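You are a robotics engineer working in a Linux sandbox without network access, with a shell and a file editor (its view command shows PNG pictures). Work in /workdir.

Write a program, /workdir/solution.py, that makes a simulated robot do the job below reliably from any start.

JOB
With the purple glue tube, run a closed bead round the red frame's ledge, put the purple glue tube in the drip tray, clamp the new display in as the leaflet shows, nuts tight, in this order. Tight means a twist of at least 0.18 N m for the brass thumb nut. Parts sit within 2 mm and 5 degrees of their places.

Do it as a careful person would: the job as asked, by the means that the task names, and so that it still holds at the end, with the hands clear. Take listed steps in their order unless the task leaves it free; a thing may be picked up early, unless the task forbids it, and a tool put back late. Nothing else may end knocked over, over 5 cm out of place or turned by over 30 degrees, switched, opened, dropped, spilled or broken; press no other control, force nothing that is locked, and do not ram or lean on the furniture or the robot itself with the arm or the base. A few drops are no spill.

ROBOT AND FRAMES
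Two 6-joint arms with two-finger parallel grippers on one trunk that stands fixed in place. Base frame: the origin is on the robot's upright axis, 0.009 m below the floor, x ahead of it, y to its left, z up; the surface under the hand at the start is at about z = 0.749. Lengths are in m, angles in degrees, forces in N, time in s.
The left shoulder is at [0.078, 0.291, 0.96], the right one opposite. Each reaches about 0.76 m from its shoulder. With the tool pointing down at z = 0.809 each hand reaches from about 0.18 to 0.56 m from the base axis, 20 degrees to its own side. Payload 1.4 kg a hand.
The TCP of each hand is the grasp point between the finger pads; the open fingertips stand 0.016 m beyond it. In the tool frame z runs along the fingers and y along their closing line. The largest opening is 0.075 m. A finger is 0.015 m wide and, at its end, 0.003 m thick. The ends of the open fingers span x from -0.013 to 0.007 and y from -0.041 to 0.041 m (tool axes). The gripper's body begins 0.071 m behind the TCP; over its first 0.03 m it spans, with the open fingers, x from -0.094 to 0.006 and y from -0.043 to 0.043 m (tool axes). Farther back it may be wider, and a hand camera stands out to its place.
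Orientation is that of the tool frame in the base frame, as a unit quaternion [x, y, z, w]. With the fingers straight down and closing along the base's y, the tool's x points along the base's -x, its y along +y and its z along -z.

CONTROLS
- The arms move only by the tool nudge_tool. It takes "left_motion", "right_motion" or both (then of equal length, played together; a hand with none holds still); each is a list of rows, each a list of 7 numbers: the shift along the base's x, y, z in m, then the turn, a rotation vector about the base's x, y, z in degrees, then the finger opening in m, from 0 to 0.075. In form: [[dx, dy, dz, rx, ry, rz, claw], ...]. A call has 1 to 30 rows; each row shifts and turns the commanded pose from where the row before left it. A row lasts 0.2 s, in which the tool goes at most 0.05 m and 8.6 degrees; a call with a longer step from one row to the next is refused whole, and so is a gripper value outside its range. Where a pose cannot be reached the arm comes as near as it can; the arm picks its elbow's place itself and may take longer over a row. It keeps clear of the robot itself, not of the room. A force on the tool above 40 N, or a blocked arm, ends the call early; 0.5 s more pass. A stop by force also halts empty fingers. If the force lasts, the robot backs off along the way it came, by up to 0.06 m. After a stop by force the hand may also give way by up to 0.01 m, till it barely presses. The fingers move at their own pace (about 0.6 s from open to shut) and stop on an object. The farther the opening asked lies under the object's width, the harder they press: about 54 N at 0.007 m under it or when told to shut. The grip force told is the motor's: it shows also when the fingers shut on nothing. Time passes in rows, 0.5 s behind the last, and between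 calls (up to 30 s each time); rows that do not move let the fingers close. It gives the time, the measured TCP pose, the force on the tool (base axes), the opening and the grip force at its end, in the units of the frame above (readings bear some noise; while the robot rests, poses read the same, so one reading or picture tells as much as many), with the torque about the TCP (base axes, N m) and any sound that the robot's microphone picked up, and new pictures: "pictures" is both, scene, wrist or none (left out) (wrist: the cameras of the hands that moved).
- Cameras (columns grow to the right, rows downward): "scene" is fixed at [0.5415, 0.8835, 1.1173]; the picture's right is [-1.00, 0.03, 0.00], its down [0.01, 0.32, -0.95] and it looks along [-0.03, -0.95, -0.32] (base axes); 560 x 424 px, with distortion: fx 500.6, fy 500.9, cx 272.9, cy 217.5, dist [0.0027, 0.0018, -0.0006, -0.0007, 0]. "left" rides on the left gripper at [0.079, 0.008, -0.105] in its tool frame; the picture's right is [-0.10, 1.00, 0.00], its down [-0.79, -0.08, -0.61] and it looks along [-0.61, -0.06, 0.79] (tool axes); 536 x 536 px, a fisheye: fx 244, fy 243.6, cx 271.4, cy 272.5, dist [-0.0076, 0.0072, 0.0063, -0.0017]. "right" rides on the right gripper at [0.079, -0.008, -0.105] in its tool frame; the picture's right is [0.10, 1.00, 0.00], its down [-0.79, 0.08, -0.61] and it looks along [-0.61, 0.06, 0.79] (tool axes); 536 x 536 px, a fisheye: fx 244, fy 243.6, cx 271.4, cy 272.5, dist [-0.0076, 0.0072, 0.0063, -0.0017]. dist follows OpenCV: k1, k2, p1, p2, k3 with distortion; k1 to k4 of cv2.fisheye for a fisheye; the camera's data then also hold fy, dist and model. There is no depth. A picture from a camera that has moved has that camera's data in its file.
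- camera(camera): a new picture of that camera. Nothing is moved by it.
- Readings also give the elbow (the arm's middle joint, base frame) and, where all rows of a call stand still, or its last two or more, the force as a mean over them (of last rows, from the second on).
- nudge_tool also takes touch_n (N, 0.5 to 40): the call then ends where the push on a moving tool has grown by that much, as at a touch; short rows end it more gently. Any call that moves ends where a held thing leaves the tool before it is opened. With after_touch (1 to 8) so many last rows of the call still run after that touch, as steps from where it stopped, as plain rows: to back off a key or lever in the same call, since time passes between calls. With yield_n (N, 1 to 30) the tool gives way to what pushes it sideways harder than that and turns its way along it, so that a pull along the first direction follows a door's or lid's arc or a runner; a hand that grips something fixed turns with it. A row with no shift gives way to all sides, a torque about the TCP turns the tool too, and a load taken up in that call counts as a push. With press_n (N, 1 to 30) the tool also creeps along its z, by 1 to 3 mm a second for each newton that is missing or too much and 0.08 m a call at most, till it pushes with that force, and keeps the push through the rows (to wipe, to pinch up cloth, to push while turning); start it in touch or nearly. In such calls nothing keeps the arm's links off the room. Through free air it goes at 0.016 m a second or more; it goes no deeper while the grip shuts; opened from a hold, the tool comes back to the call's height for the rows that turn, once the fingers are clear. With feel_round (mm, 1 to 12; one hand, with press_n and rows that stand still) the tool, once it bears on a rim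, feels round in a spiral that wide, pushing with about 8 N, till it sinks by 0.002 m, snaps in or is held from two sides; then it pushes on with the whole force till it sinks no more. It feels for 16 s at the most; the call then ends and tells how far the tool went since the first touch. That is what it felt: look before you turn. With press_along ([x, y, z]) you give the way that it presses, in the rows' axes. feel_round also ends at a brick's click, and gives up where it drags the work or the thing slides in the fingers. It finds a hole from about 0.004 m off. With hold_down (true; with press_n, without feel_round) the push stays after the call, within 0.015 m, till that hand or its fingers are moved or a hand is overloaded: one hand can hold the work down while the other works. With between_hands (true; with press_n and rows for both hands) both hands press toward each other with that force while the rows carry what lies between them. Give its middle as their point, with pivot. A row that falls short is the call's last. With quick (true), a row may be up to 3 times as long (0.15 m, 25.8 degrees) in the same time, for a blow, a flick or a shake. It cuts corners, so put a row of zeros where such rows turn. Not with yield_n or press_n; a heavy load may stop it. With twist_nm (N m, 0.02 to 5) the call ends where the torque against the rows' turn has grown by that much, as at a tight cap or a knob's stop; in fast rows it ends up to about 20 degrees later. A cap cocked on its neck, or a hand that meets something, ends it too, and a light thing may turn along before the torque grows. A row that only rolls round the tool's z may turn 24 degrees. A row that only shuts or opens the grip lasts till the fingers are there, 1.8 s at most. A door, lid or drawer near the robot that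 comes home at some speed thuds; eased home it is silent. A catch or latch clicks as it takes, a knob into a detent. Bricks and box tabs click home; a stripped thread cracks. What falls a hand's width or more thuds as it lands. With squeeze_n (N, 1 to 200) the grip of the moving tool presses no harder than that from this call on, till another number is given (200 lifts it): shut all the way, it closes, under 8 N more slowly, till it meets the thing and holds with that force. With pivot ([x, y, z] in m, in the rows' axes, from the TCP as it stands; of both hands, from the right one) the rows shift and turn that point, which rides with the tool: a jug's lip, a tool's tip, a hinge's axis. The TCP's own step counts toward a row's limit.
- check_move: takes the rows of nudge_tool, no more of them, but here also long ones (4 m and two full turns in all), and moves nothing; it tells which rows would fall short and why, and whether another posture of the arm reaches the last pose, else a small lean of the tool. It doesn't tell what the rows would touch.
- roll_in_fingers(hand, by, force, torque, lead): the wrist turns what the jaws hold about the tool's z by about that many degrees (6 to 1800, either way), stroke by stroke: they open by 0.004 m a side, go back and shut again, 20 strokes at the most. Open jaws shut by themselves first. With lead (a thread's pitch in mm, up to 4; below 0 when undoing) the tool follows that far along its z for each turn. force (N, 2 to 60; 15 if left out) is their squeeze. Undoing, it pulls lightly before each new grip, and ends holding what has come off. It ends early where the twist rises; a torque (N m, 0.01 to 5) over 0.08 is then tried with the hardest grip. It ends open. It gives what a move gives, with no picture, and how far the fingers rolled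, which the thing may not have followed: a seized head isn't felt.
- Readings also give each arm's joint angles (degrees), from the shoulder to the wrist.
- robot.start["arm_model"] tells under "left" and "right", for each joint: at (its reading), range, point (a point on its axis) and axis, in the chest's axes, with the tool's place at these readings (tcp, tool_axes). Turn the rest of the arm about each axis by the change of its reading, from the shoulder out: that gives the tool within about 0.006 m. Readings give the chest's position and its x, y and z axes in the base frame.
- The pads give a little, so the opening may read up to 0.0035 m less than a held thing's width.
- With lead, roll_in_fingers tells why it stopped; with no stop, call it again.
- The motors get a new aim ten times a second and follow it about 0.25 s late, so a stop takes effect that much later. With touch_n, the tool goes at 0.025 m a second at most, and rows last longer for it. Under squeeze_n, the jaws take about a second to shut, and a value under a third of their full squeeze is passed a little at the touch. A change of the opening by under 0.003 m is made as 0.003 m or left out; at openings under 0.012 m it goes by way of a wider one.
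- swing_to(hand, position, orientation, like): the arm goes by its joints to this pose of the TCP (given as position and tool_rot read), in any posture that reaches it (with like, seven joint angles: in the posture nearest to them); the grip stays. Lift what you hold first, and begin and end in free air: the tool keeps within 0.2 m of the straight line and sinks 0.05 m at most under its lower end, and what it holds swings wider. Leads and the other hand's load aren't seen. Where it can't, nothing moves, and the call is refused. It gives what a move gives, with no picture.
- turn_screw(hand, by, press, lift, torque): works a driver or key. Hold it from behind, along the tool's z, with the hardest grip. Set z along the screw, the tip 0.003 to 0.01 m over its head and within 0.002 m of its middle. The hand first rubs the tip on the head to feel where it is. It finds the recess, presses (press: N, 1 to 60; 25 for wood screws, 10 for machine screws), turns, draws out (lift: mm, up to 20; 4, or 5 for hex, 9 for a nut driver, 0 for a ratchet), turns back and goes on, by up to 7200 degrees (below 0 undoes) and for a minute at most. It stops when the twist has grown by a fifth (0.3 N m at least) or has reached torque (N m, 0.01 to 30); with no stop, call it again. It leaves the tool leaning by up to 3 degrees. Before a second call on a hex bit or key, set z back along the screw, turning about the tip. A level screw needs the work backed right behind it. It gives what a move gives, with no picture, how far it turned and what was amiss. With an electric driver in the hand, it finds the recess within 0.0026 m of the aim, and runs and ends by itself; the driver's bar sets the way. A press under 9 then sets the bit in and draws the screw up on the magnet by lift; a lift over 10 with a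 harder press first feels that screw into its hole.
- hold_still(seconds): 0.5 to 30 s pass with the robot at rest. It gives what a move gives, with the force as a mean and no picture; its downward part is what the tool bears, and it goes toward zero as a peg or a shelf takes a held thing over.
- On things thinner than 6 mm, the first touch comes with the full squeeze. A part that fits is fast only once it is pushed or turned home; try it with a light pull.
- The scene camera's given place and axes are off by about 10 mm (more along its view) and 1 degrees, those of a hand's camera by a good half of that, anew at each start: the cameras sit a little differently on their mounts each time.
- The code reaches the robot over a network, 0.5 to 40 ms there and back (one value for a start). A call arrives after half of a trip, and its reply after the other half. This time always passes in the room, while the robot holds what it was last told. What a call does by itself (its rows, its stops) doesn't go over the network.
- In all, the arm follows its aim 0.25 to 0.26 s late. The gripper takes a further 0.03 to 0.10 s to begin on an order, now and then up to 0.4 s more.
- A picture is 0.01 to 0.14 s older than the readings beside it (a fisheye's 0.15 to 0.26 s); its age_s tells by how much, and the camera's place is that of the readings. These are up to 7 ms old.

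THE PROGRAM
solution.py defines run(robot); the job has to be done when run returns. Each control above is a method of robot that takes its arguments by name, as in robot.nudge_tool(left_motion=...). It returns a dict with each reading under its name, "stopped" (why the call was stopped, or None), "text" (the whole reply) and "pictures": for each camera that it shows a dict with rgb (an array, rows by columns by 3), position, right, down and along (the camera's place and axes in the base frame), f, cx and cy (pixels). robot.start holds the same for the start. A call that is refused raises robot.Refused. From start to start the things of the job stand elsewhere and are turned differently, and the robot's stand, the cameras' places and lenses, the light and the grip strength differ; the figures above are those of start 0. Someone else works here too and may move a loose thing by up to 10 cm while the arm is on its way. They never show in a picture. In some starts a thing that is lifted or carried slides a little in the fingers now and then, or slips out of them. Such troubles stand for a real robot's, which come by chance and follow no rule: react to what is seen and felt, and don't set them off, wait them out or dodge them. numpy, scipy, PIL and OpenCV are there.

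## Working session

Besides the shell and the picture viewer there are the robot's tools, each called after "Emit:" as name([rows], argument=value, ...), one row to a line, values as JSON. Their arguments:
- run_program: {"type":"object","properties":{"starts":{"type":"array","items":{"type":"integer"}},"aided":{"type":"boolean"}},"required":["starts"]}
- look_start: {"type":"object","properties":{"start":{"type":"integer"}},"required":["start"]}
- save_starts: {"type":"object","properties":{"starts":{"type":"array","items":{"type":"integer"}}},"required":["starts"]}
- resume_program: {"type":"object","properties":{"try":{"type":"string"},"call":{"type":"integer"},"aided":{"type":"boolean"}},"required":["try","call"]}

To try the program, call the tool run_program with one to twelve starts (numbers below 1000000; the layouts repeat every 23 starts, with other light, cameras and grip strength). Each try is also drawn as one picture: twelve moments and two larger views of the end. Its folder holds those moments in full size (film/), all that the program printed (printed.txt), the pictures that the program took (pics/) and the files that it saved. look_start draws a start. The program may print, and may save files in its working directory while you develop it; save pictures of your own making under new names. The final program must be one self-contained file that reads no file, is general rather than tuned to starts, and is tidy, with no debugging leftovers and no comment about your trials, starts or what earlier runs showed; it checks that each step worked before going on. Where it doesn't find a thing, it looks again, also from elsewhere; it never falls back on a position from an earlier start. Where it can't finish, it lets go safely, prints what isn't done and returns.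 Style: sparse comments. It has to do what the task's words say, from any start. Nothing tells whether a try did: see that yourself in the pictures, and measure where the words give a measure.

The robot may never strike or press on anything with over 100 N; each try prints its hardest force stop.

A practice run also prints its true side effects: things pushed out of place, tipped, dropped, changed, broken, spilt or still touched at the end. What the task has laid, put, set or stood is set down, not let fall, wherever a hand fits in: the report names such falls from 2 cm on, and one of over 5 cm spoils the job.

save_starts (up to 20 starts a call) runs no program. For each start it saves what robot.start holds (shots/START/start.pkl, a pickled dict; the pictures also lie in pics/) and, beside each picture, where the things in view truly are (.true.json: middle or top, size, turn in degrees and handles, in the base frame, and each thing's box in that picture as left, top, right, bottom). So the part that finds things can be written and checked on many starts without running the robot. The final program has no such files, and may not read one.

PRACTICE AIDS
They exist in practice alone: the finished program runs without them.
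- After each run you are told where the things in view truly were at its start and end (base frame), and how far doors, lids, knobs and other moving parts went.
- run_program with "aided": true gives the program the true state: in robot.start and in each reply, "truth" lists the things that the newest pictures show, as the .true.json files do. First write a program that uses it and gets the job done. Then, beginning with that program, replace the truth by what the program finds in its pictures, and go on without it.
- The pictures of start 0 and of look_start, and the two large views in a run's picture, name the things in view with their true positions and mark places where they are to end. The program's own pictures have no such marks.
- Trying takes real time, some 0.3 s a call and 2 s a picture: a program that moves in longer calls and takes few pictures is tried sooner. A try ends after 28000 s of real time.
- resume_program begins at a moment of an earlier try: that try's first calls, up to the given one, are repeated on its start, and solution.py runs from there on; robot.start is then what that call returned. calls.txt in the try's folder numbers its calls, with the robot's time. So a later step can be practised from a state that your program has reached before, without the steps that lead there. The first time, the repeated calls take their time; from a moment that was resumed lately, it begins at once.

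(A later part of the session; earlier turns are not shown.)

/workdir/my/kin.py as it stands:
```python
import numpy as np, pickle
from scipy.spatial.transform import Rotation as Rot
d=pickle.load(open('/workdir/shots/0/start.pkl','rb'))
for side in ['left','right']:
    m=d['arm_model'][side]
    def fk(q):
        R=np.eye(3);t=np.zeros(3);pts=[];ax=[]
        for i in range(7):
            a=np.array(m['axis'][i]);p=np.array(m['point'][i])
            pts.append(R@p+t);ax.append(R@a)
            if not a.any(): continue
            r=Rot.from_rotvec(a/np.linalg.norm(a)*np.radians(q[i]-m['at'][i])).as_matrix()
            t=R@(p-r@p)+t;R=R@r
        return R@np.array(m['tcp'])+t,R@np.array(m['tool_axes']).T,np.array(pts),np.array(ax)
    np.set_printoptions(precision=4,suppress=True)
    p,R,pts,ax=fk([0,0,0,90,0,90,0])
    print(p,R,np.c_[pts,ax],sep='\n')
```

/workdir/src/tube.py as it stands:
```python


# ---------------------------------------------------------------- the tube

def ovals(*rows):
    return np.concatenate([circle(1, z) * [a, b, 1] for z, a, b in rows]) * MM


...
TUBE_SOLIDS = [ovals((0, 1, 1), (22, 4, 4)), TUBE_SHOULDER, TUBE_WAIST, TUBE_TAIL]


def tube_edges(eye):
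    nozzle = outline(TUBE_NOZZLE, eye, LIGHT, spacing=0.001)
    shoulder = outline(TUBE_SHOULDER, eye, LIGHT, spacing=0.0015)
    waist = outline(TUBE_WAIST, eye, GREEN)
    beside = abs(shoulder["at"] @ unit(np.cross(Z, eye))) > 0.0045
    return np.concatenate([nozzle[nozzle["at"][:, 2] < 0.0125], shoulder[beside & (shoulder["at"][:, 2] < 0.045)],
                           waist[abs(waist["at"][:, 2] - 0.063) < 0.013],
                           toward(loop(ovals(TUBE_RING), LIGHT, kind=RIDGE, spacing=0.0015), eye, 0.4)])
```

```bash
cd /workdir; ls; ls my src runs | head -120; cat my/mk.sh
```

```text
my
pics
runs
shots
solution.py
src
start0
my:
com.py
e1.py
e10.py
e11.py
e12.py
e13.py
e14.py
e15.py
e16.py
e17.py
e18.py
e19.py
e2.py
e3.py
e4.py
e5.py
e6.py
e7.py
e8.py
e9.py
ebase.py
grip.pkl
kin.py
lay.py
m0.png
m1.png
mk.sh
mont.py
pk.py
pl.py
plot.py
pm.py
t1.py
t10.py
t11.py
t12.py
t13.py
t14.py
t15.py
t16.py
t17.py
t18.py
t19.py
t2.py
t20.py
t21.py
t22.py
t23.py
t24.py
t26.py
t27.py
t28.py
t29.py
t3.py
t30.py
t31.py
t32.py
t33.py
t34.py
t35.py
t36.py
t37.py
t4.py
t5.py
t6.py
t7.py
t8.py
t9.py
top.py
xbase.py

runs:
003_start0
004_start3
004_start5
005_start3
006_start1
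006_start16
006_start17
006_start21
007_start3
007_start5
007_start8
008_start21
009_start21
010_start21
011_start21
012_start21
013_start21
014_start21
015_start3
015_start8
016_start3
017_start3
018_start21
019_start21
020_start21
021_start21
022_start21
023_start21
024_start21
025_start21
026_start16
026_start21
026_start3
027_start3
028_start21

src:
arm.py
cam.py
fit.py
grip.py
kin.py
parts.py
press.py
tube.py
#!/bin/bash
cd /workdir; cat src/kin.py src/cam.py src/fit.py src/grip.py src/arm.py src/press.py src/tube.py src/parts.py my/pk.py my/xbase.py my/$1.py > solution.py
```

```bash
cd /workdir; cat src/kin.py src/cam.py src/fit.py src/grip.py
```

```text
import math

import cv2
import numpy as np
from scipy import ndimage
from scipy.optimize import least_squares
from scipy.spatial.transform import Rotation

rad, deg, norm = np.radians, np.degrees, np.linalg.norm
X, Y, Z = np.eye(3)


# ---------------------------------------------------------------- geometry

def rot(vector):
    return cv2.Rodrigues(np.asarray(vector, float))[0]


def rotvec(matrix):
    return Rotation.from_matrix(matrix[:3, :3]).as_rotvec()


def pose(position=(0, 0, 0), axes=None):
    T = np.eye(4)
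    T[:3, 3] = position
    if axes is not None:
        T[:3, :3] = axes
    return T


def inv(T):
    return pose(-T[:3, :3].T @ T[:3, 3], T[:3, :3].T)


def apply(T, points):
    return np.asarray(points, float) @ T[:3, :3].T + T[:3, 3]


def unit(v):
    v = np.asarray(v, float)
    return v / norm(v, axis=-1, keepdims=True)


def wrap(angle, period=2 * np.pi):
    return (angle + period / 2) % period - period / 2


# -------------------------------------------------------------- kinematics

class Chain:
    """Closed-form kinematics of one arm: yaw, three pitches, wrist yaw, roll."""

    SHOULDER, UPPER, FORE, FORE_UP, WRIST, HAND, CRANK = 0.02, 0.264, 0.245, 0.06, 0.074, 0.1662, 0.044
    TOOL = np.array([[0.0, 0, 1], [0, 1, 0], [-1, 0, 0]])
    LOW = rad([-140, -80, -86, -86, -86, -116])
    HIGH = rad([140, 112, 80, 86, 86, 116])

    def __init__(self, side, start):
        self.side = side
        self.sign = np.array([-1, 1, 1, 1, 1, -1] if side == "left" else [1, 1, 1, 1, -1, 1])
        points = start["arm_model"][side]["point"]
        self.foot = np.array([*points[0][:2], points[1][2]]) + start["chest position"]

    def joints(self, reply):
        told = np.delete(reply[self.side + "_joint angles"], 2) - [0, 0, 90, 0, 90, 0]
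        return rad(told) * self.sign

    def links(self, q):
        R = rot(Z * q[0])
        shoulder = self.foot + R[:, 0] * self.SHOULDER
        R = R @ rot(Y * q[1])
        elbow = shoulder + R[:, 2] * self.UPPER
        R = R @ rot(Y * q[2])
        wrist = elbow + R @ [self.FORE, 0, self.FORE_UP]
        R = R @ rot(Y * q[3])
        knuckle = wrist + R[:, 0] * self.WRIST
        R = R @ rot(Z * q[4]) @ rot(X * q[5])
        return [shoulder, elbow, wrist, knuckle], pose(knuckle + R @ [self.HAND, 0, -self.CRANK], R @ self.TOOL)

    def forward(self, q):
        return self.links(q)[1]

    def inverse(self, T):
        w = T[:3, 3] - self.HAND * T[:3, 2] - self.CRANK * T[:3, 0] - self.foot
        yaw = math.atan2(w[1], w[0])
        M = rot(-Z * yaw) @ T[:3, :3] @ self.TOOL.T
        pitch = math.atan2(-M[2, 0], M[0, 0])
        r = math.hypot(w[0], w[1]) - self.SHOULDER - self.WRIST * math.cos(pitch)
        h = w[2] + self.WRIST * math.sin(pitch)
        fore = math.hypot(self.FORE, self.FORE_UP)
        c = (r * r + h * h - self.UPPER ** 2 - fore ** 2) / (2 * self.UPPER * fore)
        if abs(c) > 1:
            return None
        bend = math.acos(c)
        lift = math.atan2(r, h) - math.atan2(fore * math.sin(bend), self.UPPER + fore * c)
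        elbow = bend - math.atan2(self.FORE, self.FORE_UP)
        return np.array([yaw, lift, elbow, pitch - lift - elbow,
                         math.asin(np.clip(M[1, 0], -1, 1)), math.atan2(-M[1, 2], M[1, 1])])


# ----------------------------------------------------------------- cameras

class View:
    """One picture with its lens and the camera's pose as the robot reads it."""

    def __init__(self, picture):
        self.rgb = np.asarray(picture["rgb"], np.float32)
        axes = np.array([picture["right"], picture["down"], picture["along"]], float).T
        self.read = pose(picture["position"], rot(rotvec(axes)))
        self.focal = np.array([picture["f"], picture.get("fy", picture["f"])])
        self.centre = np.array([picture["cx"], picture["cy"]])
        self.dist = np.asarray(picture.get("dist", np.zeros(5)), float)
        self.fisheye = picture.get("model") == "fisheye"
        h, w = self.rgb.shape[:2]
        self.usable = np.zeros((h, w), np.uint8)
        self.usable[2:-2, 2:-2] = 1
        if self.fisheye:
            rows, cols = np.mgrid[:h, :w]
            self.usable[np.hypot(cols - self.centre[0], rows - self.centre[1]) > w / 2 - 3] = 0

    def _bend(self, t):
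        k = self.dist
        if self.fisheye:
            return 1 + t ** 2 * (k[0] + t ** 2 * (k[1] + t ** 2 * (k[2] + t ** 2 * k[3])))
        return 1 + t ** 2 * (k[0] + t ** 2 * k[1])

    def project(self, p):
        p = np.asarray(p, float)
        r = np.hypot(p[..., 0], p[..., 1]) + 1e-12
        t = np.minimum(np.arctan2(r, p[..., 2]), 1.4)
        if not self.fisheye:
            t = np.tan(t)
        return p[..., :2] * (t * self._bend(t) / r)[..., None] * self.focal + self.centre

    def ray(self, pixels):
        m = (np.asarray(pixels, float) - self.centre) / self.focal
        t = r = norm(m, axis=-1, keepdims=True) + 1e-12
        for _ in range(4):
            t = r / self._bend(t)
        if not self.fisheye:
            t = np.arctan(t)
        return np.concatenate([m / r * np.sin(t), np.cos(t)], -1)

    def sample(self, image, pixels, how=cv2.INTER_LINEAR):
        uv = np.asarray(pixels, np.float32)
        flat = uv.reshape(-1, uv.shape[-2], 2)
        return cv2.remap(image, flat, None, how).reshape(uv.shape[:-1] + image.shape[2:])

    def sees(self, pixels):
        return self.sample(self.usable, pixels, cv2.INTER_NEAREST) > 0


# ------------------------------------------------------------ edge fitting

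LIGHT = np.array([0.33, 0.34, 0.33])
GREEN = np.array([-0.6, 1.0, -0.4])
RED = np.array([1.0, -0.6, -0.4])
WARM = np.array([1.0, 0.0, -1.0])
STEP, RIDGE, EITHER = range(3)
EDGE = np.dtype([("at", float, 3), ("along", float, 3), ("out", float, 3),
                 ("tint", float, 3), ("kind", int), ("drop", float)])


def strand(points, out, tint, kind=STEP, drop=0.0, spacing=0.002):
    """Edge samples along a polyline; tint is the colour that grows toward out.

    Where the wall under the edge faces the camera, the outline lies lower by drop."""
    points = np.asarray(points, float)
    legs = np.diff(points, axis=0)
    marks = np.r_[0, np.cumsum(norm(legs, axis=1))]
    count = max(1, round(marks[-1] / spacing))
    stations = (np.arange(count) + 0.5) * marks[-1] / count
    leg = np.searchsorted(marks, stations) - 1
    edges = np.zeros(count, EDGE)
    edges["along"] = unit(legs[leg])
    edges["at"] = points[leg] + edges["along"] * (stations - marks[leg])[:, None]
    edges["out"] = np.cross(edges["along"], Z) if out is None else out
    edges["tint"], edges["kind"], edges["drop"] = tint, kind, drop
    return edges


def loop(points, tint, **style):
    return strand([*points, points[0]], None, tint, **style)


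def rounded(half_x, half_y, z=0.0, radius=0.0, centre=(0, 0)):
    points = []
    for k, (sx, sy) in enumerate([(1, 1), (-1, 1), (-1, -1), (1, -1)]):
        for a in (k + np.linspace(0, 1, 5 if radius else 1)) * np.pi / 2:
            points.append([centre[0] + sx * (half_x - radius) + radius * math.cos(a),
                           centre[1] + sy * (half_y - radius) + radius * math.sin(a), z])
    return np.array(points)


def circle(radius, z=0.0, centre=(0, 0), count=32):
    a = np.arange(count) * 2 * np.pi / count
    return np.c_[centre[0] + radius * np.cos(a), centre[1] + radius * np.sin(a), np.full(count, z)]


def outline(solid, eye, tint, **style):
    """Edge samples along the silhouette of a convex solid, seen from eye."""
    ahead = unit(solid.mean(0) - eye)
    right = unit(np.cross(ahead, [0.01, 0.02, 1]))
    rays = solid - eye
    flat = np.c_[rays @ right, rays @ np.cross(ahead, right)] / (rays @ ahead)[:, None]
    hull = solid[cv2.convexHull(flat.astype(np.float32), returnPoints=False).ravel()]
    edges = loop(hull, tint, **style)
    edges["out"] = unit(np.cross(edges["along"], edges["at"] - eye))
    return edges


def toward(edges, eye, least=0.25):
    return edges[(unit((eye - edges["at"]) * [1, 1, 0]) * edges["out"]).sum(1) > least]


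class Match:
    """Where the edges of a model at pose T (in the camera's frame) show in a picture."""

    def __init__(self, view, T, edges, reach, least=1.2):
        eye = inv(T)[:3, 3]
        if callable(edges):
            edges = edges(eye)
        facing = ((eye - edges["at"]) * edges["out"]).sum(1) > 0
        points = edges["at"] - np.outer(edges["drop"] * facing, Z)
        uv = view.project(apply(T, points))
        along = unit(view.project(apply(T, points + 1e-4 * edges["along"])) - uv + 1e-12)
        normal = along[:, ::-1] * [1, -1]
        outward = view.project(apply(T, points + 1e-4 * edges["out"])) - uv
        normal *= np.where((normal * outward).sum(1) < 0, -1, 1)[:, None]
        offsets = np.arange(-reach - 3, reach + 3.1, 0.5)
        scan = uv[:, None] + normal[:, None] * offsets[:, None]
        colour = sum(view.sample(view.rgb, scan + k * along[:, None]) for k in (-1.2, 0, 1.2)) / 3
        profile = (colour * edges["tint"][:, None]).sum(2)
        slope = 2 * ndimage.gaussian_filter1d(profile, 1.6, order=1, mode="nearest")
        crest = -4 * ndimage.gaussian_filter1d(profile - profile.mean(1, keepdims=True), 2.4, order=2, mode="nearest")
        change = 1.2 * norm(ndimage.gaussian_filter1d(colour, 1.6, axis=1, order=1, mode="nearest"), axis=2)
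        response = np.choose(edges["kind"][:, None], [slope, crest, change])
        before, middle, after = response[:, :-2], response[:, 1:-1], response[:, 2:]
        peak = (middle >= before) & (middle > after) & (middle > least) & (abs(offsets[1:-1]) <= reach)
        peak &= view.sees(scan[:, 1:-1])
        score = np.where(peak, np.sqrt(abs(middle)) * np.exp(-0.5 * (offsets[1:-1] / reach) ** 2), 0)
        pick = np.arange(len(edges)), score.argmax(1)
        shift = 0.25 * (before[pick] - after[pick]) / np.minimum(before[pick] - 2 * middle[pick] + after[pick], -1e-6)
        self.view = view
        self.visible = view.sees(uv)
        self.found = self.visible & (score[pick] > 0)
        self.points, self.normal = points[self.found], normal[self.found]
        self.pixels = (uv + normal * (offsets[1:-1][pick[1]] + shift)[:, None])[self.found]
        self.weight = np.minimum(1, middle[pick][self.found] / (3 * least))

    def errors(self, T):
        return ((self.view.project(apply(T, self.points)) - self.pixels) * self.normal).sum(1)


class Fit:
    """Pose of a model fitted to edges in one or more (view, camera pose) pairs.

    spread holds the prior's sigmas: three shifts (mm) and three turns (degrees) in the model's axes."""

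    NOISE = 0.8

    def __init__(self, sights, edges, guess, spread, reaches=(6, 3, 2), prior=None):
        prior = guess if prior is None else prior
        scale = np.r_[np.array(spread[:3]) * 1e-3, rad(spread[3:])]
        offset = inv(prior) @ guess
        x = np.r_[offset[:3, 3], rotvec(offset)] / scale
        eyes = [inv(camera) for _, camera in sights]

        def placed(x):
            return prior @ pose(x[:3] * scale[:3], rot(x[3:] * scale[3:]))

        def errors(x):
            T = placed(x)
            return np.concatenate([m.errors(eye @ T) for m, eye in zip(self.matches, eyes)])

        for reach in reaches:
            self.matches = [Match(view, eye @ placed(x), edges, reach) for (view, _), eye in zip(sights, eyes)]
            trust = np.concatenate([m.weight for m in self.matches]) / self.NOISE ** 2
            for width in (1.0, 0.5, 0.3, 0.2):
                e = errors(x)
                J = np.stack([(errors(x + 1e-3 * d) - e) / 1e-3 for d in np.eye(6)], 1)
                w = trust / (1 + (e / (width * reach + 0.2)) ** 2) ** 2
                H = J.T @ (J * w[:, None]) + np.eye(6)
                x = x - np.linalg.solve(H, J.T @ (w * e) + x)
        e = errors(x)
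        self.pose = placed(x)
        self.sigma = np.sqrt(np.diag(np.linalg.inv(H))) * scale
        self.count = int((abs(e) < 0.9).sum())
        self.support = self.count / max(1, sum(m.visible.sum() for m in self.matches))


def shifted(edges, T):
    edges = edges.copy()
    edges["at"] = apply(T, edges["at"])
    for name in ("along", "out"):
        edges[name] = edges[name] @ T[:3, :3].T
    return edges


# ------------------------------------------------------------- the gripper

MM = 1e-3
OPEN = 0.075
FINGER_BACK = np.array([[6.2, 1.3, 16], [6.2, 2.9, 13.05], [6.25, 7.5, -12.5], [6.4, 10.7, -20.55], [6.45, 22.35, -48.3]]) * MM
FINGER_PAD = np.array([[-5.35, 0.1, 14.4], [-17.5, 0.05, 0.2], [-35.3, 1.3, -19.2]]) * MM
PLAIN_ROOT = np.array([[6.25, 25.25, -54.6], [6.3, 25.2, -62.7], [-24.2, 24.55, -63.1]]) * MM
RACK_ROOT = np.array([[5.8, 23.75, -52.7], [5.4, 24.15, -70.6], [-25.4, 26.2, -69.3]]) * MM
RACK = np.array([[7.1, -10, -64.9], [7.1, -27, -64.9]]) * MM
MOTOR = np.array([[-35.55, 27.3, -100], [-35.55, 27.3, -125]]) * MM


def gripper_edges(side, opening):
    rack = 1 if side == "left" else -1
    parts = [strand((RACK + Y * opening / 2) * [1, rack, 1], Z, LIGHT)]
    for s in (1, -1):
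        root = RACK_ROOT if s == rack else PLAIN_ROOT
        for line, out in ((FINGER_BACK, Y), (root, Y), (FINGER_PAD, -Y)):
            parts.append(strand((line + Y * opening / 2) * [1, s, 1], s * out, LIGHT))
        parts.append(strand(MOTOR * [1, s, 1], s * Y, LIGHT))
    return np.concatenate(parts)


def box(xs, ys, zs):
    return np.array([[x, y, z] for x in xs for y in ys for z in zs], float)


def gripper_solids(opening):
    solids = [box((-0.085, 0.004), (-0.042, 0.042), (-0.072, -0.088)),
              box((-0.07, -0.012), (-0.04, 0.04), (-0.085, -0.098)),
              np.r_[circle(0.03, -0.09, (-0.044, 0), 8), circle(0.03, -0.22, (-0.044, 0), 8)]]
    tip = np.r_[FINGER_BACK[:3], FINGER_PAD[:2], [[0.006, 0, 0.016], [0.006, 0, -0.013]]]
    root = np.r_[FINGER_BACK[2:], FINGER_PAD[1:], box((-0.085, 0.006), (0.003, 0.025), (-0.055, -0.07))]
    for s in (1, -1):
        solids += [(part + Y * opening / 2) * [1, s, 1] for part in (tip, root)]
    return solids + [box((0, 0.007), (-0.04, 0.04), (-0.065, -0.075))]


def hide(view, T, solids, margin=2):
    """Rule out the pixels that convex solids at pose T (in the camera's frame) cover."""
    for solid in solids:
        points = apply(T, ((solid[:, None] + solid) / 2).reshape(-1, 3))
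        points = points[points[:, 2] > 0]
        if len(points) > 2:
            hull = cv2.convexHull(np.round(view.project(points)).astype(np.int32))
            cv2.fillConvexPoly(view.usable, hull, 0)
            cv2.polylines(view.usable, [hull], True, 0, 2 * margin)


def find_mount(view, side, tool, opening):
    """The hand camera's true pose in the tool frame, from the outline of the fingers."""
    told = inv(tool) @ view.read
    edges = gripper_edges(side, opening)
    edges["at"] -= told[:3, 3]
    sight = [(view, pose(axes=told[:3, :3]))]
    shifts = [np.zeros(3), *(0.008 * np.eye(3)), *(-0.008 * np.eye(3))]
    best = max((Fit(sight, edges, pose(shift), (5, 5, 6, 0.4, 0.4, 0.4), (16, 8, 4, 2), np.eye(4)) for shift in shifts),
               key=lambda fit: fit.count)
    return pose(told[:3, 3]) @ inv(best.pose) @ sight[0][1], best.support
```

```bash
cd /workdir; cat src/arm.py src/press.py src/tube.py src/parts.py
```

```text
# ----------------------------------------------------------------- one arm

DOWN = np.diag([-1.0, 1, -1])
JOINTS = np.arange(6)


def facing(azimuth, tilt=0.0, lean=0.0):
    """Tool axes: fingers down, tipped outward by tilt and sideways by lean, seen along azimuth."""
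    return rot(Z * azimuth) @ rot(X * lean) @ rot(-Y * tilt) @ DOWN


def moved(T, shift):
    return pose(T[:3, 3] + shift, T[:3, :3])


def gap(A, B, point=(0, 0, 0)):
    """Shift of a point that rides along, and turn, that lead from pose A to pose B."""
    return np.r_[apply(B, point) - apply(A, point), rotvec(B @ inv(A))]


def between(A, B, share):
    step = gap(A, B) * share
    return pose(A[:3, 3] + step[:3], rot(step[3:]) @ A[:3, :3])


class Friction:
    """Running estimate of each joint's dead band: its middle, its half width and the kick that just moves it."""

    USUAL = rad([[0, -0.15, -0.2, -0.05, 0, 0], [0.55, 1.15, 0.9, 0.9, 0.7, 0.5], [0.5, 1.3, 0.9, 0.4, 0.5, 0.4]])
    DOUBT = rad([[0.15, 0.3, 0.35, 0.45, 0.2, 0.2], [0.1, 0.25, 0.2, 0.1, 0.1, 0.08], [0.2, 0.5, 0.4, 0.2, 0.15, 0.15]])
    JITTER = rad([0.2, 0.25, 0.25, 0.27, 0.2, 0.2])
    REST = rad([0.35, 0.7, 0.5, 0.5, 0.35, 0.3])
    YIELD = np.array([0.45, 0.65, 0.58, 0.45, 0.42, 0.36])
    PASSED = 0.65

    def __init__(self):
        self.state = self.USUAL.copy()
        self.wide = np.einsum("kj,kl->jkl", self.DOUBT ** 2, np.eye(3))
        self.cover = self.wide.copy()

    def forget(self, share):
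        share = min(share, 1)
        self.cover += share * (self.wide - self.cover)
        self.state[1:] += 0.4 * share * (self.USUAL - self.state)[1:]

    def learn(self, slopes, surprise, used, noise):
        H = np.array(slopes).T
        spread = np.einsum("jkl,jl->jk", self.cover, H)
        gain = spread / ((spread * H).sum(1) + noise ** 2)[:, None] * used[:, None]
        self.state += gain.T * np.clip(surprise, -rad(1.2), rad(1.2))
        self.cover -= np.einsum("jk,jl->jkl", gain, spread)
        self.forget(0.02)

    def lead(self, change):
        return self.state[0] + self.state[1] * np.clip(change / rad(0.12), -1, 1)

    def held(self, lag, went, wanted, rough=1.0):
        way = np.sign(np.where(abs(went) > rad(0.1), went, wanted))
        surprise = lag - self.state[0] - way * self.state[1]
        stuck = (abs(went) <= rad(0.1)) & (surprise * way > 0)
        self.learn([way * way, way, 0 * way], surprise + stuck * way * self.JITTER / 2,
                   stuck | (abs(went) > rad(0.1)), self.JITTER * rough)

    def kick(self, change):
        way = np.sign(change)
        return self.state[0] + way * self.REST, way * np.clip(self.state[2] + abs(change) / self.YIELD, 0, rad(4))

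    def kicked(self, went, wanted):
        way = np.sign(wanted)
        surprise = (wanted - went) * way / self.YIELD + (went * way < rad(0.03)) * self.JITTER / 2
        self.learn([way / self.PASSED, 0 * way, way * way], surprise, way != 0, self.JITTER * 1.3)


class Arm:
    """Commands one soft arm in joint space and keeps track of where its tool truly is."""

    STIFFNESS = np.array([80, 80, 80, 40, 10, 10])
    PLAY = rad(0.15)

    def __init__(self, robot, side):
        start = robot.start
        self.robot, self.side = robot, side
        self.chain = Chain(side, start)
        self.offset = np.zeros(6)
        self.local = np.zeros(6)
        self.q = self.chain.joints(start)
        self.log = []  #DEV
        self.note(start)
        self.aim = self.read
        self.claw = OPEN
        self.friction = Friction()
        self.mount, _ = find_mount(View(start["pictures"][side]), side, self.read, self.opening)

    def note(self, reply):
        self.reply = reply
        self.opening = reply[self.side + "_opening"]
        self.read = pose(reply[self.side + "_position"], Rotation.from_quat(reply[self.side + "_tool_rot"]).as_matrix())
        q = self.chain.joints(reply)
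        weight = np.repeat([7.0, 0.9], 3)
        J = self.jacobian(q) * weight[:, None]
        q = q + np.linalg.solve(J.T @ J + np.eye(6), J.T @ (weight * gap(self.chain.forward(q), self.read)))
        q[0] = np.clip(self.q[0], q[0] - self.PLAY, q[0] + self.PLAY)
        self.q = q

    def jacobian(self, q, point=(0, 0, 0)):
        T = self.chain.forward(q)
        return np.stack([gap(T, self.chain.forward(q + 1e-5 * d), point) / 1e-5 for d in np.eye(6)], 1)

    def place(self, q):
        return self.chain.forward(q + self.offset + self.local)

    @property
    def tool(self):
        return self.place(self.q)

    def solve(self, T, margin=0.0):
        q = self.chain.inverse(T)
        if q is None:
            return None
        q = q - self.offset - self.local
        return q if (q > Chain.LOW + margin).all() and (q < Chain.HIGH - margin).all() else None

    def send(self, path, **options):
        for first in range(0, len(path), 30):
            rows = []
            for q in path[first:first + 30]:
                T = self.chain.forward(q)
                step = gap(self.aim, T)
                rows.append([*step[:3].tolist(), *deg(step[3:]).tolist(), float(self.claw)])
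                self.aim = T
            self.note(self.robot.nudge_tool(**{self.side + "_motion": rows}, **options))
            self.log.append((np.array(path[first:first + 30]), self.claw, self.reply, self.q))  #DEV
            if self.reply["stopped"] or "out of reach" in self.reply["text"]:
                print("STOP", self.reply["stopped"], [t for t in self.reply["text"].split("\n") if "reach" in t])  #DEV
                self.rejoin()
                return False
        return True

    def rejoin(self):
        """Make the commanded pose known again after a move was cut short."""
        self.aim = self.read
        try:
            self.note(self.robot.swing_to(hand=self.side, position=self.reply[self.side + "_position"],
                                          orientation=self.reply[self.side + "_tool_rot"],
                                          like=self.reply[self.side + "_joint angles"]))
        except self.robot.Refused as why:
            print("swing refused", why)  #DEV

    def aimed(self):
        return self.chain.inverse(self.aim)

    def steps(self, a, b, speed=1.0):
        poses = [self.chain.forward(a + (b - a) * t) for t in np.linspace(0, 1, 9)]
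        gaps = np.array([gap(A, B) for A, B in zip(poses, poses[1:])])
        count = math.ceil(8 * max(norm(gaps[:, :3], axis=1).max() / 0.04, norm(gaps[:, 3:], axis=1).max() / rad(8)) / speed + 1e-6)
        return [a + (b - a) * (k + 1) / count for k in range(count)]

    def follow(self, commands, speed=1.0, rest=1, **options):
        path = [self.aimed()]
        for q in commands:
            path += self.steps(path[-1], q, speed)
        return self.send(path[1:] + path[-1:] * rest, **options)

    def trace(self, path, free=True, **options):
        """Run through joint positions, each command led by the friction band."""
        before = self.q
        changes = np.diff([before, *path], axis=0)
        far = abs(changes).sum(0).max()
        options.setdefault("rest", 1 if far < rad(4) else 3)
        done = self.follow([q + self.friction.lead(change * min(len(path), 3)) for q, change in zip(path, changes)], **options)
        self.friction.forget(far / rad(60))
        if done and free:
            went = self.q - before if len(path) == 1 else changes[-1]
            self.friction.held(self.aimed() - self.q, went, changes[-1], 1 if far < rad(4) else 1.6)
        return done

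    def go(self, *goals, **options):
        return self.trace(goals, **options)

    def line(self, A, B, stride):
        step = gap(A, B)
        count = max(1, math.ceil(max(norm(step[:3]) / stride, norm(step[3:]) / rad(5))))
        return [between(A, B, (k + 1) / count) for k in range(count)]

    def glide(self, T, speed=0.03, **options):
        return self.trace([self.solve(P) for P in self.line(self.tool, T, 0.2 * speed)], **options)

    def creep(self, T, stride=0.003, free=True):
        for P in self.line(self.tool, T, stride):
            self.trace([self.solve(P)], free)

    def grip(self, opening, rows=4, **options):
        self.claw = opening
        return self.send([self.q + self.friction.state[0]] * rows, **options)

    def pulse(self, change, free=True, **options):
        before = self.q
        rest, kick = self.friction.kick(change)
        if self.follow([before + rest, before + rest + kick, before + rest], 1.2, **options) and free:
            self.friction.kicked(self.q - before, change)
        self.log[-1] += (change,)  #DEV

    def settle(self, T, point=(0, 0, 0), within=0.0005, turn=rad(0.7), tries=12):
        weight = np.r_[np.ones(3) / within, np.ones(3) / turn]
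        for k in range(tries):
            error = gap(self.tool, T, point) * weight
            if norm(error[:3]) < 1 and norm(error[3:]) < 1:
                return k
            J = self.jacobian(self.q, point) * weight[:, None]
            scatter = rad([0.09, 0.13, 0.14, 0.13, 0.07, 0.07])
            best = None
            for mask in range(1, 64):
                used = (mask >> JOINTS) & 1 > 0
                change = np.zeros(6)
                change[used] = np.linalg.lstsq(J[:, used], error, rcond=None)[0]
                cost = norm(error - J @ change) ** 2 + 0.3 * norm(J * scatter * used) ** 2
                if best is None or cost < best[0]:
                    best = cost, change
            self.pulse(best[1] * min(1, rad(0.9) / abs(best[1]).max()))
        return tries

    def look(self):
        for _ in range(4):
            before = self.q
            self.note(self.robot.hold_still(seconds=0.5))
            if abs(self.q - before).max() < rad(0.4):
                break
        reply = self.robot.camera(camera=self.side)
        self.shot = reply  #DEV
        view = View(reply["pictures"][self.side])
        hide(view, inv(self.mount), gripper_solids(self.opening))
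        self.log.append(("look", self.q, self.aim, self.tool, self.opening, reply))  #DEV
        return view


# --------------------------------------------------------------- the press

LEDGE_Z = 0.00593
TABLE_Z = -0.012
STUDS = np.array([[x, y, 0.035] for x, y in ((0.05, 0.066), (-0.05, -0.066), (0.05, -0.066), (-0.05, 0.066))])


def patch(xs, ys):
    return box(xs, ys, [LEDGE_Z / MM])[[3, 1, 0, 2]] * MM


BASE_EDGES = np.concatenate([
    loop(rounded(65.63, 111.45) * MM, np.array([-0.5, 0.65, -0.5]), drop=0.0009, spacing=0.0035),
    strand(np.array([[8.74, 87.74, 0], [0, 98.04, 0], [-8.74, 87.74, 0]]) * MM, None, -RED, spacing=0.0026)])
FRAME_EDGES = np.concatenate([
    loop(rounded(35.07, 77.89, 6.83, 7.94) * MM, RED, kind=RIDGE, spacing=0.0035),
    loop(patch((-28.84, 28.8), (-56.83, -9.15)), LIGHT, spacing=0.0026),
    strand(patch((14.14, 27.55), (-70.21, -57.34))[[1, 2, 3, 0]], None, LIGHT, spacing=0.003),
    strand(patch((-28.5, -10.58), (3.6, 31.47))[[2, 3, 0, 1]], None, LIGHT, spacing=0.0026)])
PRESS_EDGES = np.concatenate([BASE_EDGES, FRAME_EDGES])


def stud_edges(eye, above=0.005, studs=STUDS):
    pin = np.r_[circle(2.95, 3, count=16), circle(2.95, 34, count=16), circle(2.1, 35, count=16)] * MM
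    edges = np.concatenate([outline(pin + stud * [1, 1, 0], eye, LIGHT, kind=EITHER) for stud in studs])
    return edges[edges["at"][:, 2] > above]


# ---------------------------------------------------------------- the tube

def ovals(*rows):
    return np.concatenate([circle(1, z) * [a, b, 1] for z, a, b in rows]) * MM


TUBE_RING = (47.84, 14.37, 13.27)
TUBE_NOZZLE = ovals((5.3, 1.4, 1.4), (14.37, 2.86, 2.86))
TUBE_SHOULDER = ovals((22.46, 11.0, 11.0), (24.17, 13.07, 12.91), TUBE_RING)
TUBE_WAIST = ovals(TUBE_RING, (78.4, 17.7, 10.95))
TUBE_TAIL = ovals((78.4, 17.7, 10.95), (117, 21, 6), (153, 23, 1))
TUBE_SOLIDS = [ovals((0, 1, 1), (22, 4, 4)), TUBE_SHOULDER, TUBE_WAIST, TUBE_TAIL]


def tube_edges(eye):
    nozzle = outline(TUBE_NOZZLE, eye, LIGHT, spacing=0.001)
    shoulder = outline(TUBE_SHOULDER, eye, LIGHT, spacing=0.0015)
    waist = outline(TUBE_WAIST, eye, GREEN)
    beside = abs(shoulder["at"] @ unit(np.cross(Z, eye))) > 0.0045
    return np.concatenate([nozzle[nozzle["at"][:, 2] < 0.0125], shoulder[beside & (shoulder["at"][:, 2] < 0.045)],
                           waist[abs(waist["at"][:, 2] - 0.063) < 0.013],
                           toward(loop(ovals(TUBE_RING), LIGHT, kind=RIDGE, spacing=0.0015), eye, 0.4)])


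# --------------------------------------------------------------- the parts

def drum(*rows, centre=(0, 0)):
    return np.concatenate([circle(radius, z, centre) for z, radius in rows]) * MM


ORANGE = np.array([0.8, -0.3, -0.5])
BRASS = np.array([0.9, -0.1, -0.8])
DISPLAY_SOLID = np.r_[rounded(34, 76.5, 0, 8), rounded(34, 76.5, 3, 8)] * MM
DISPLAY_EDGES = np.concatenate([
    loop(rounded(33.86, 76.43, 3, 7.94) * MM, LIGHT, drop=0.0025, spacing=0.003),
    loop(np.array([[11, 57.86, 3], [0, 70.56, 3], [-11, 57.86, 3]]) * MM, -RED)])
PAD_SOLID = box((-28, 28), (-72, 72), (0, 8)) * MM
PAD_EDGES = loop(rounded(27.83, 71.83, 8) * MM, -ORANGE, drop=0.0075, spacing=0.003)
SHEET = box((-62, 62), (-84, 84), (0, 8)) * MM
KNOB = drum((17.6, 12.1), (19.6, 14.8), (32.4, 14.8), (34.4, 13))
SHEET_EDGES = np.concatenate([loop(rounded(61.9, 83.8, 8) * MM, LIGHT, kind=EITHER, drop=0.0075, spacing=0.003),
                              *(loop(circle(0.00386, 0.008, stud), LIGHT, kind=EITHER) for stud in STUDS)])
NUT_SOLID = drum((3.7, 12.2), (4.7, 12.55), (13, 12.55), (14, 12.25))


def plate_edges(eye):
    return np.concatenate([SHEET_EDGES, outline(KNOB, eye, LIGHT)])


def nut_edges(eye):
    return np.concatenate([outline(NUT_SOLID, eye, -BRASS, spacing=0.0015),
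                           loop(circle(0.0029, 0.014), BRASS, spacing=0.001)])
```

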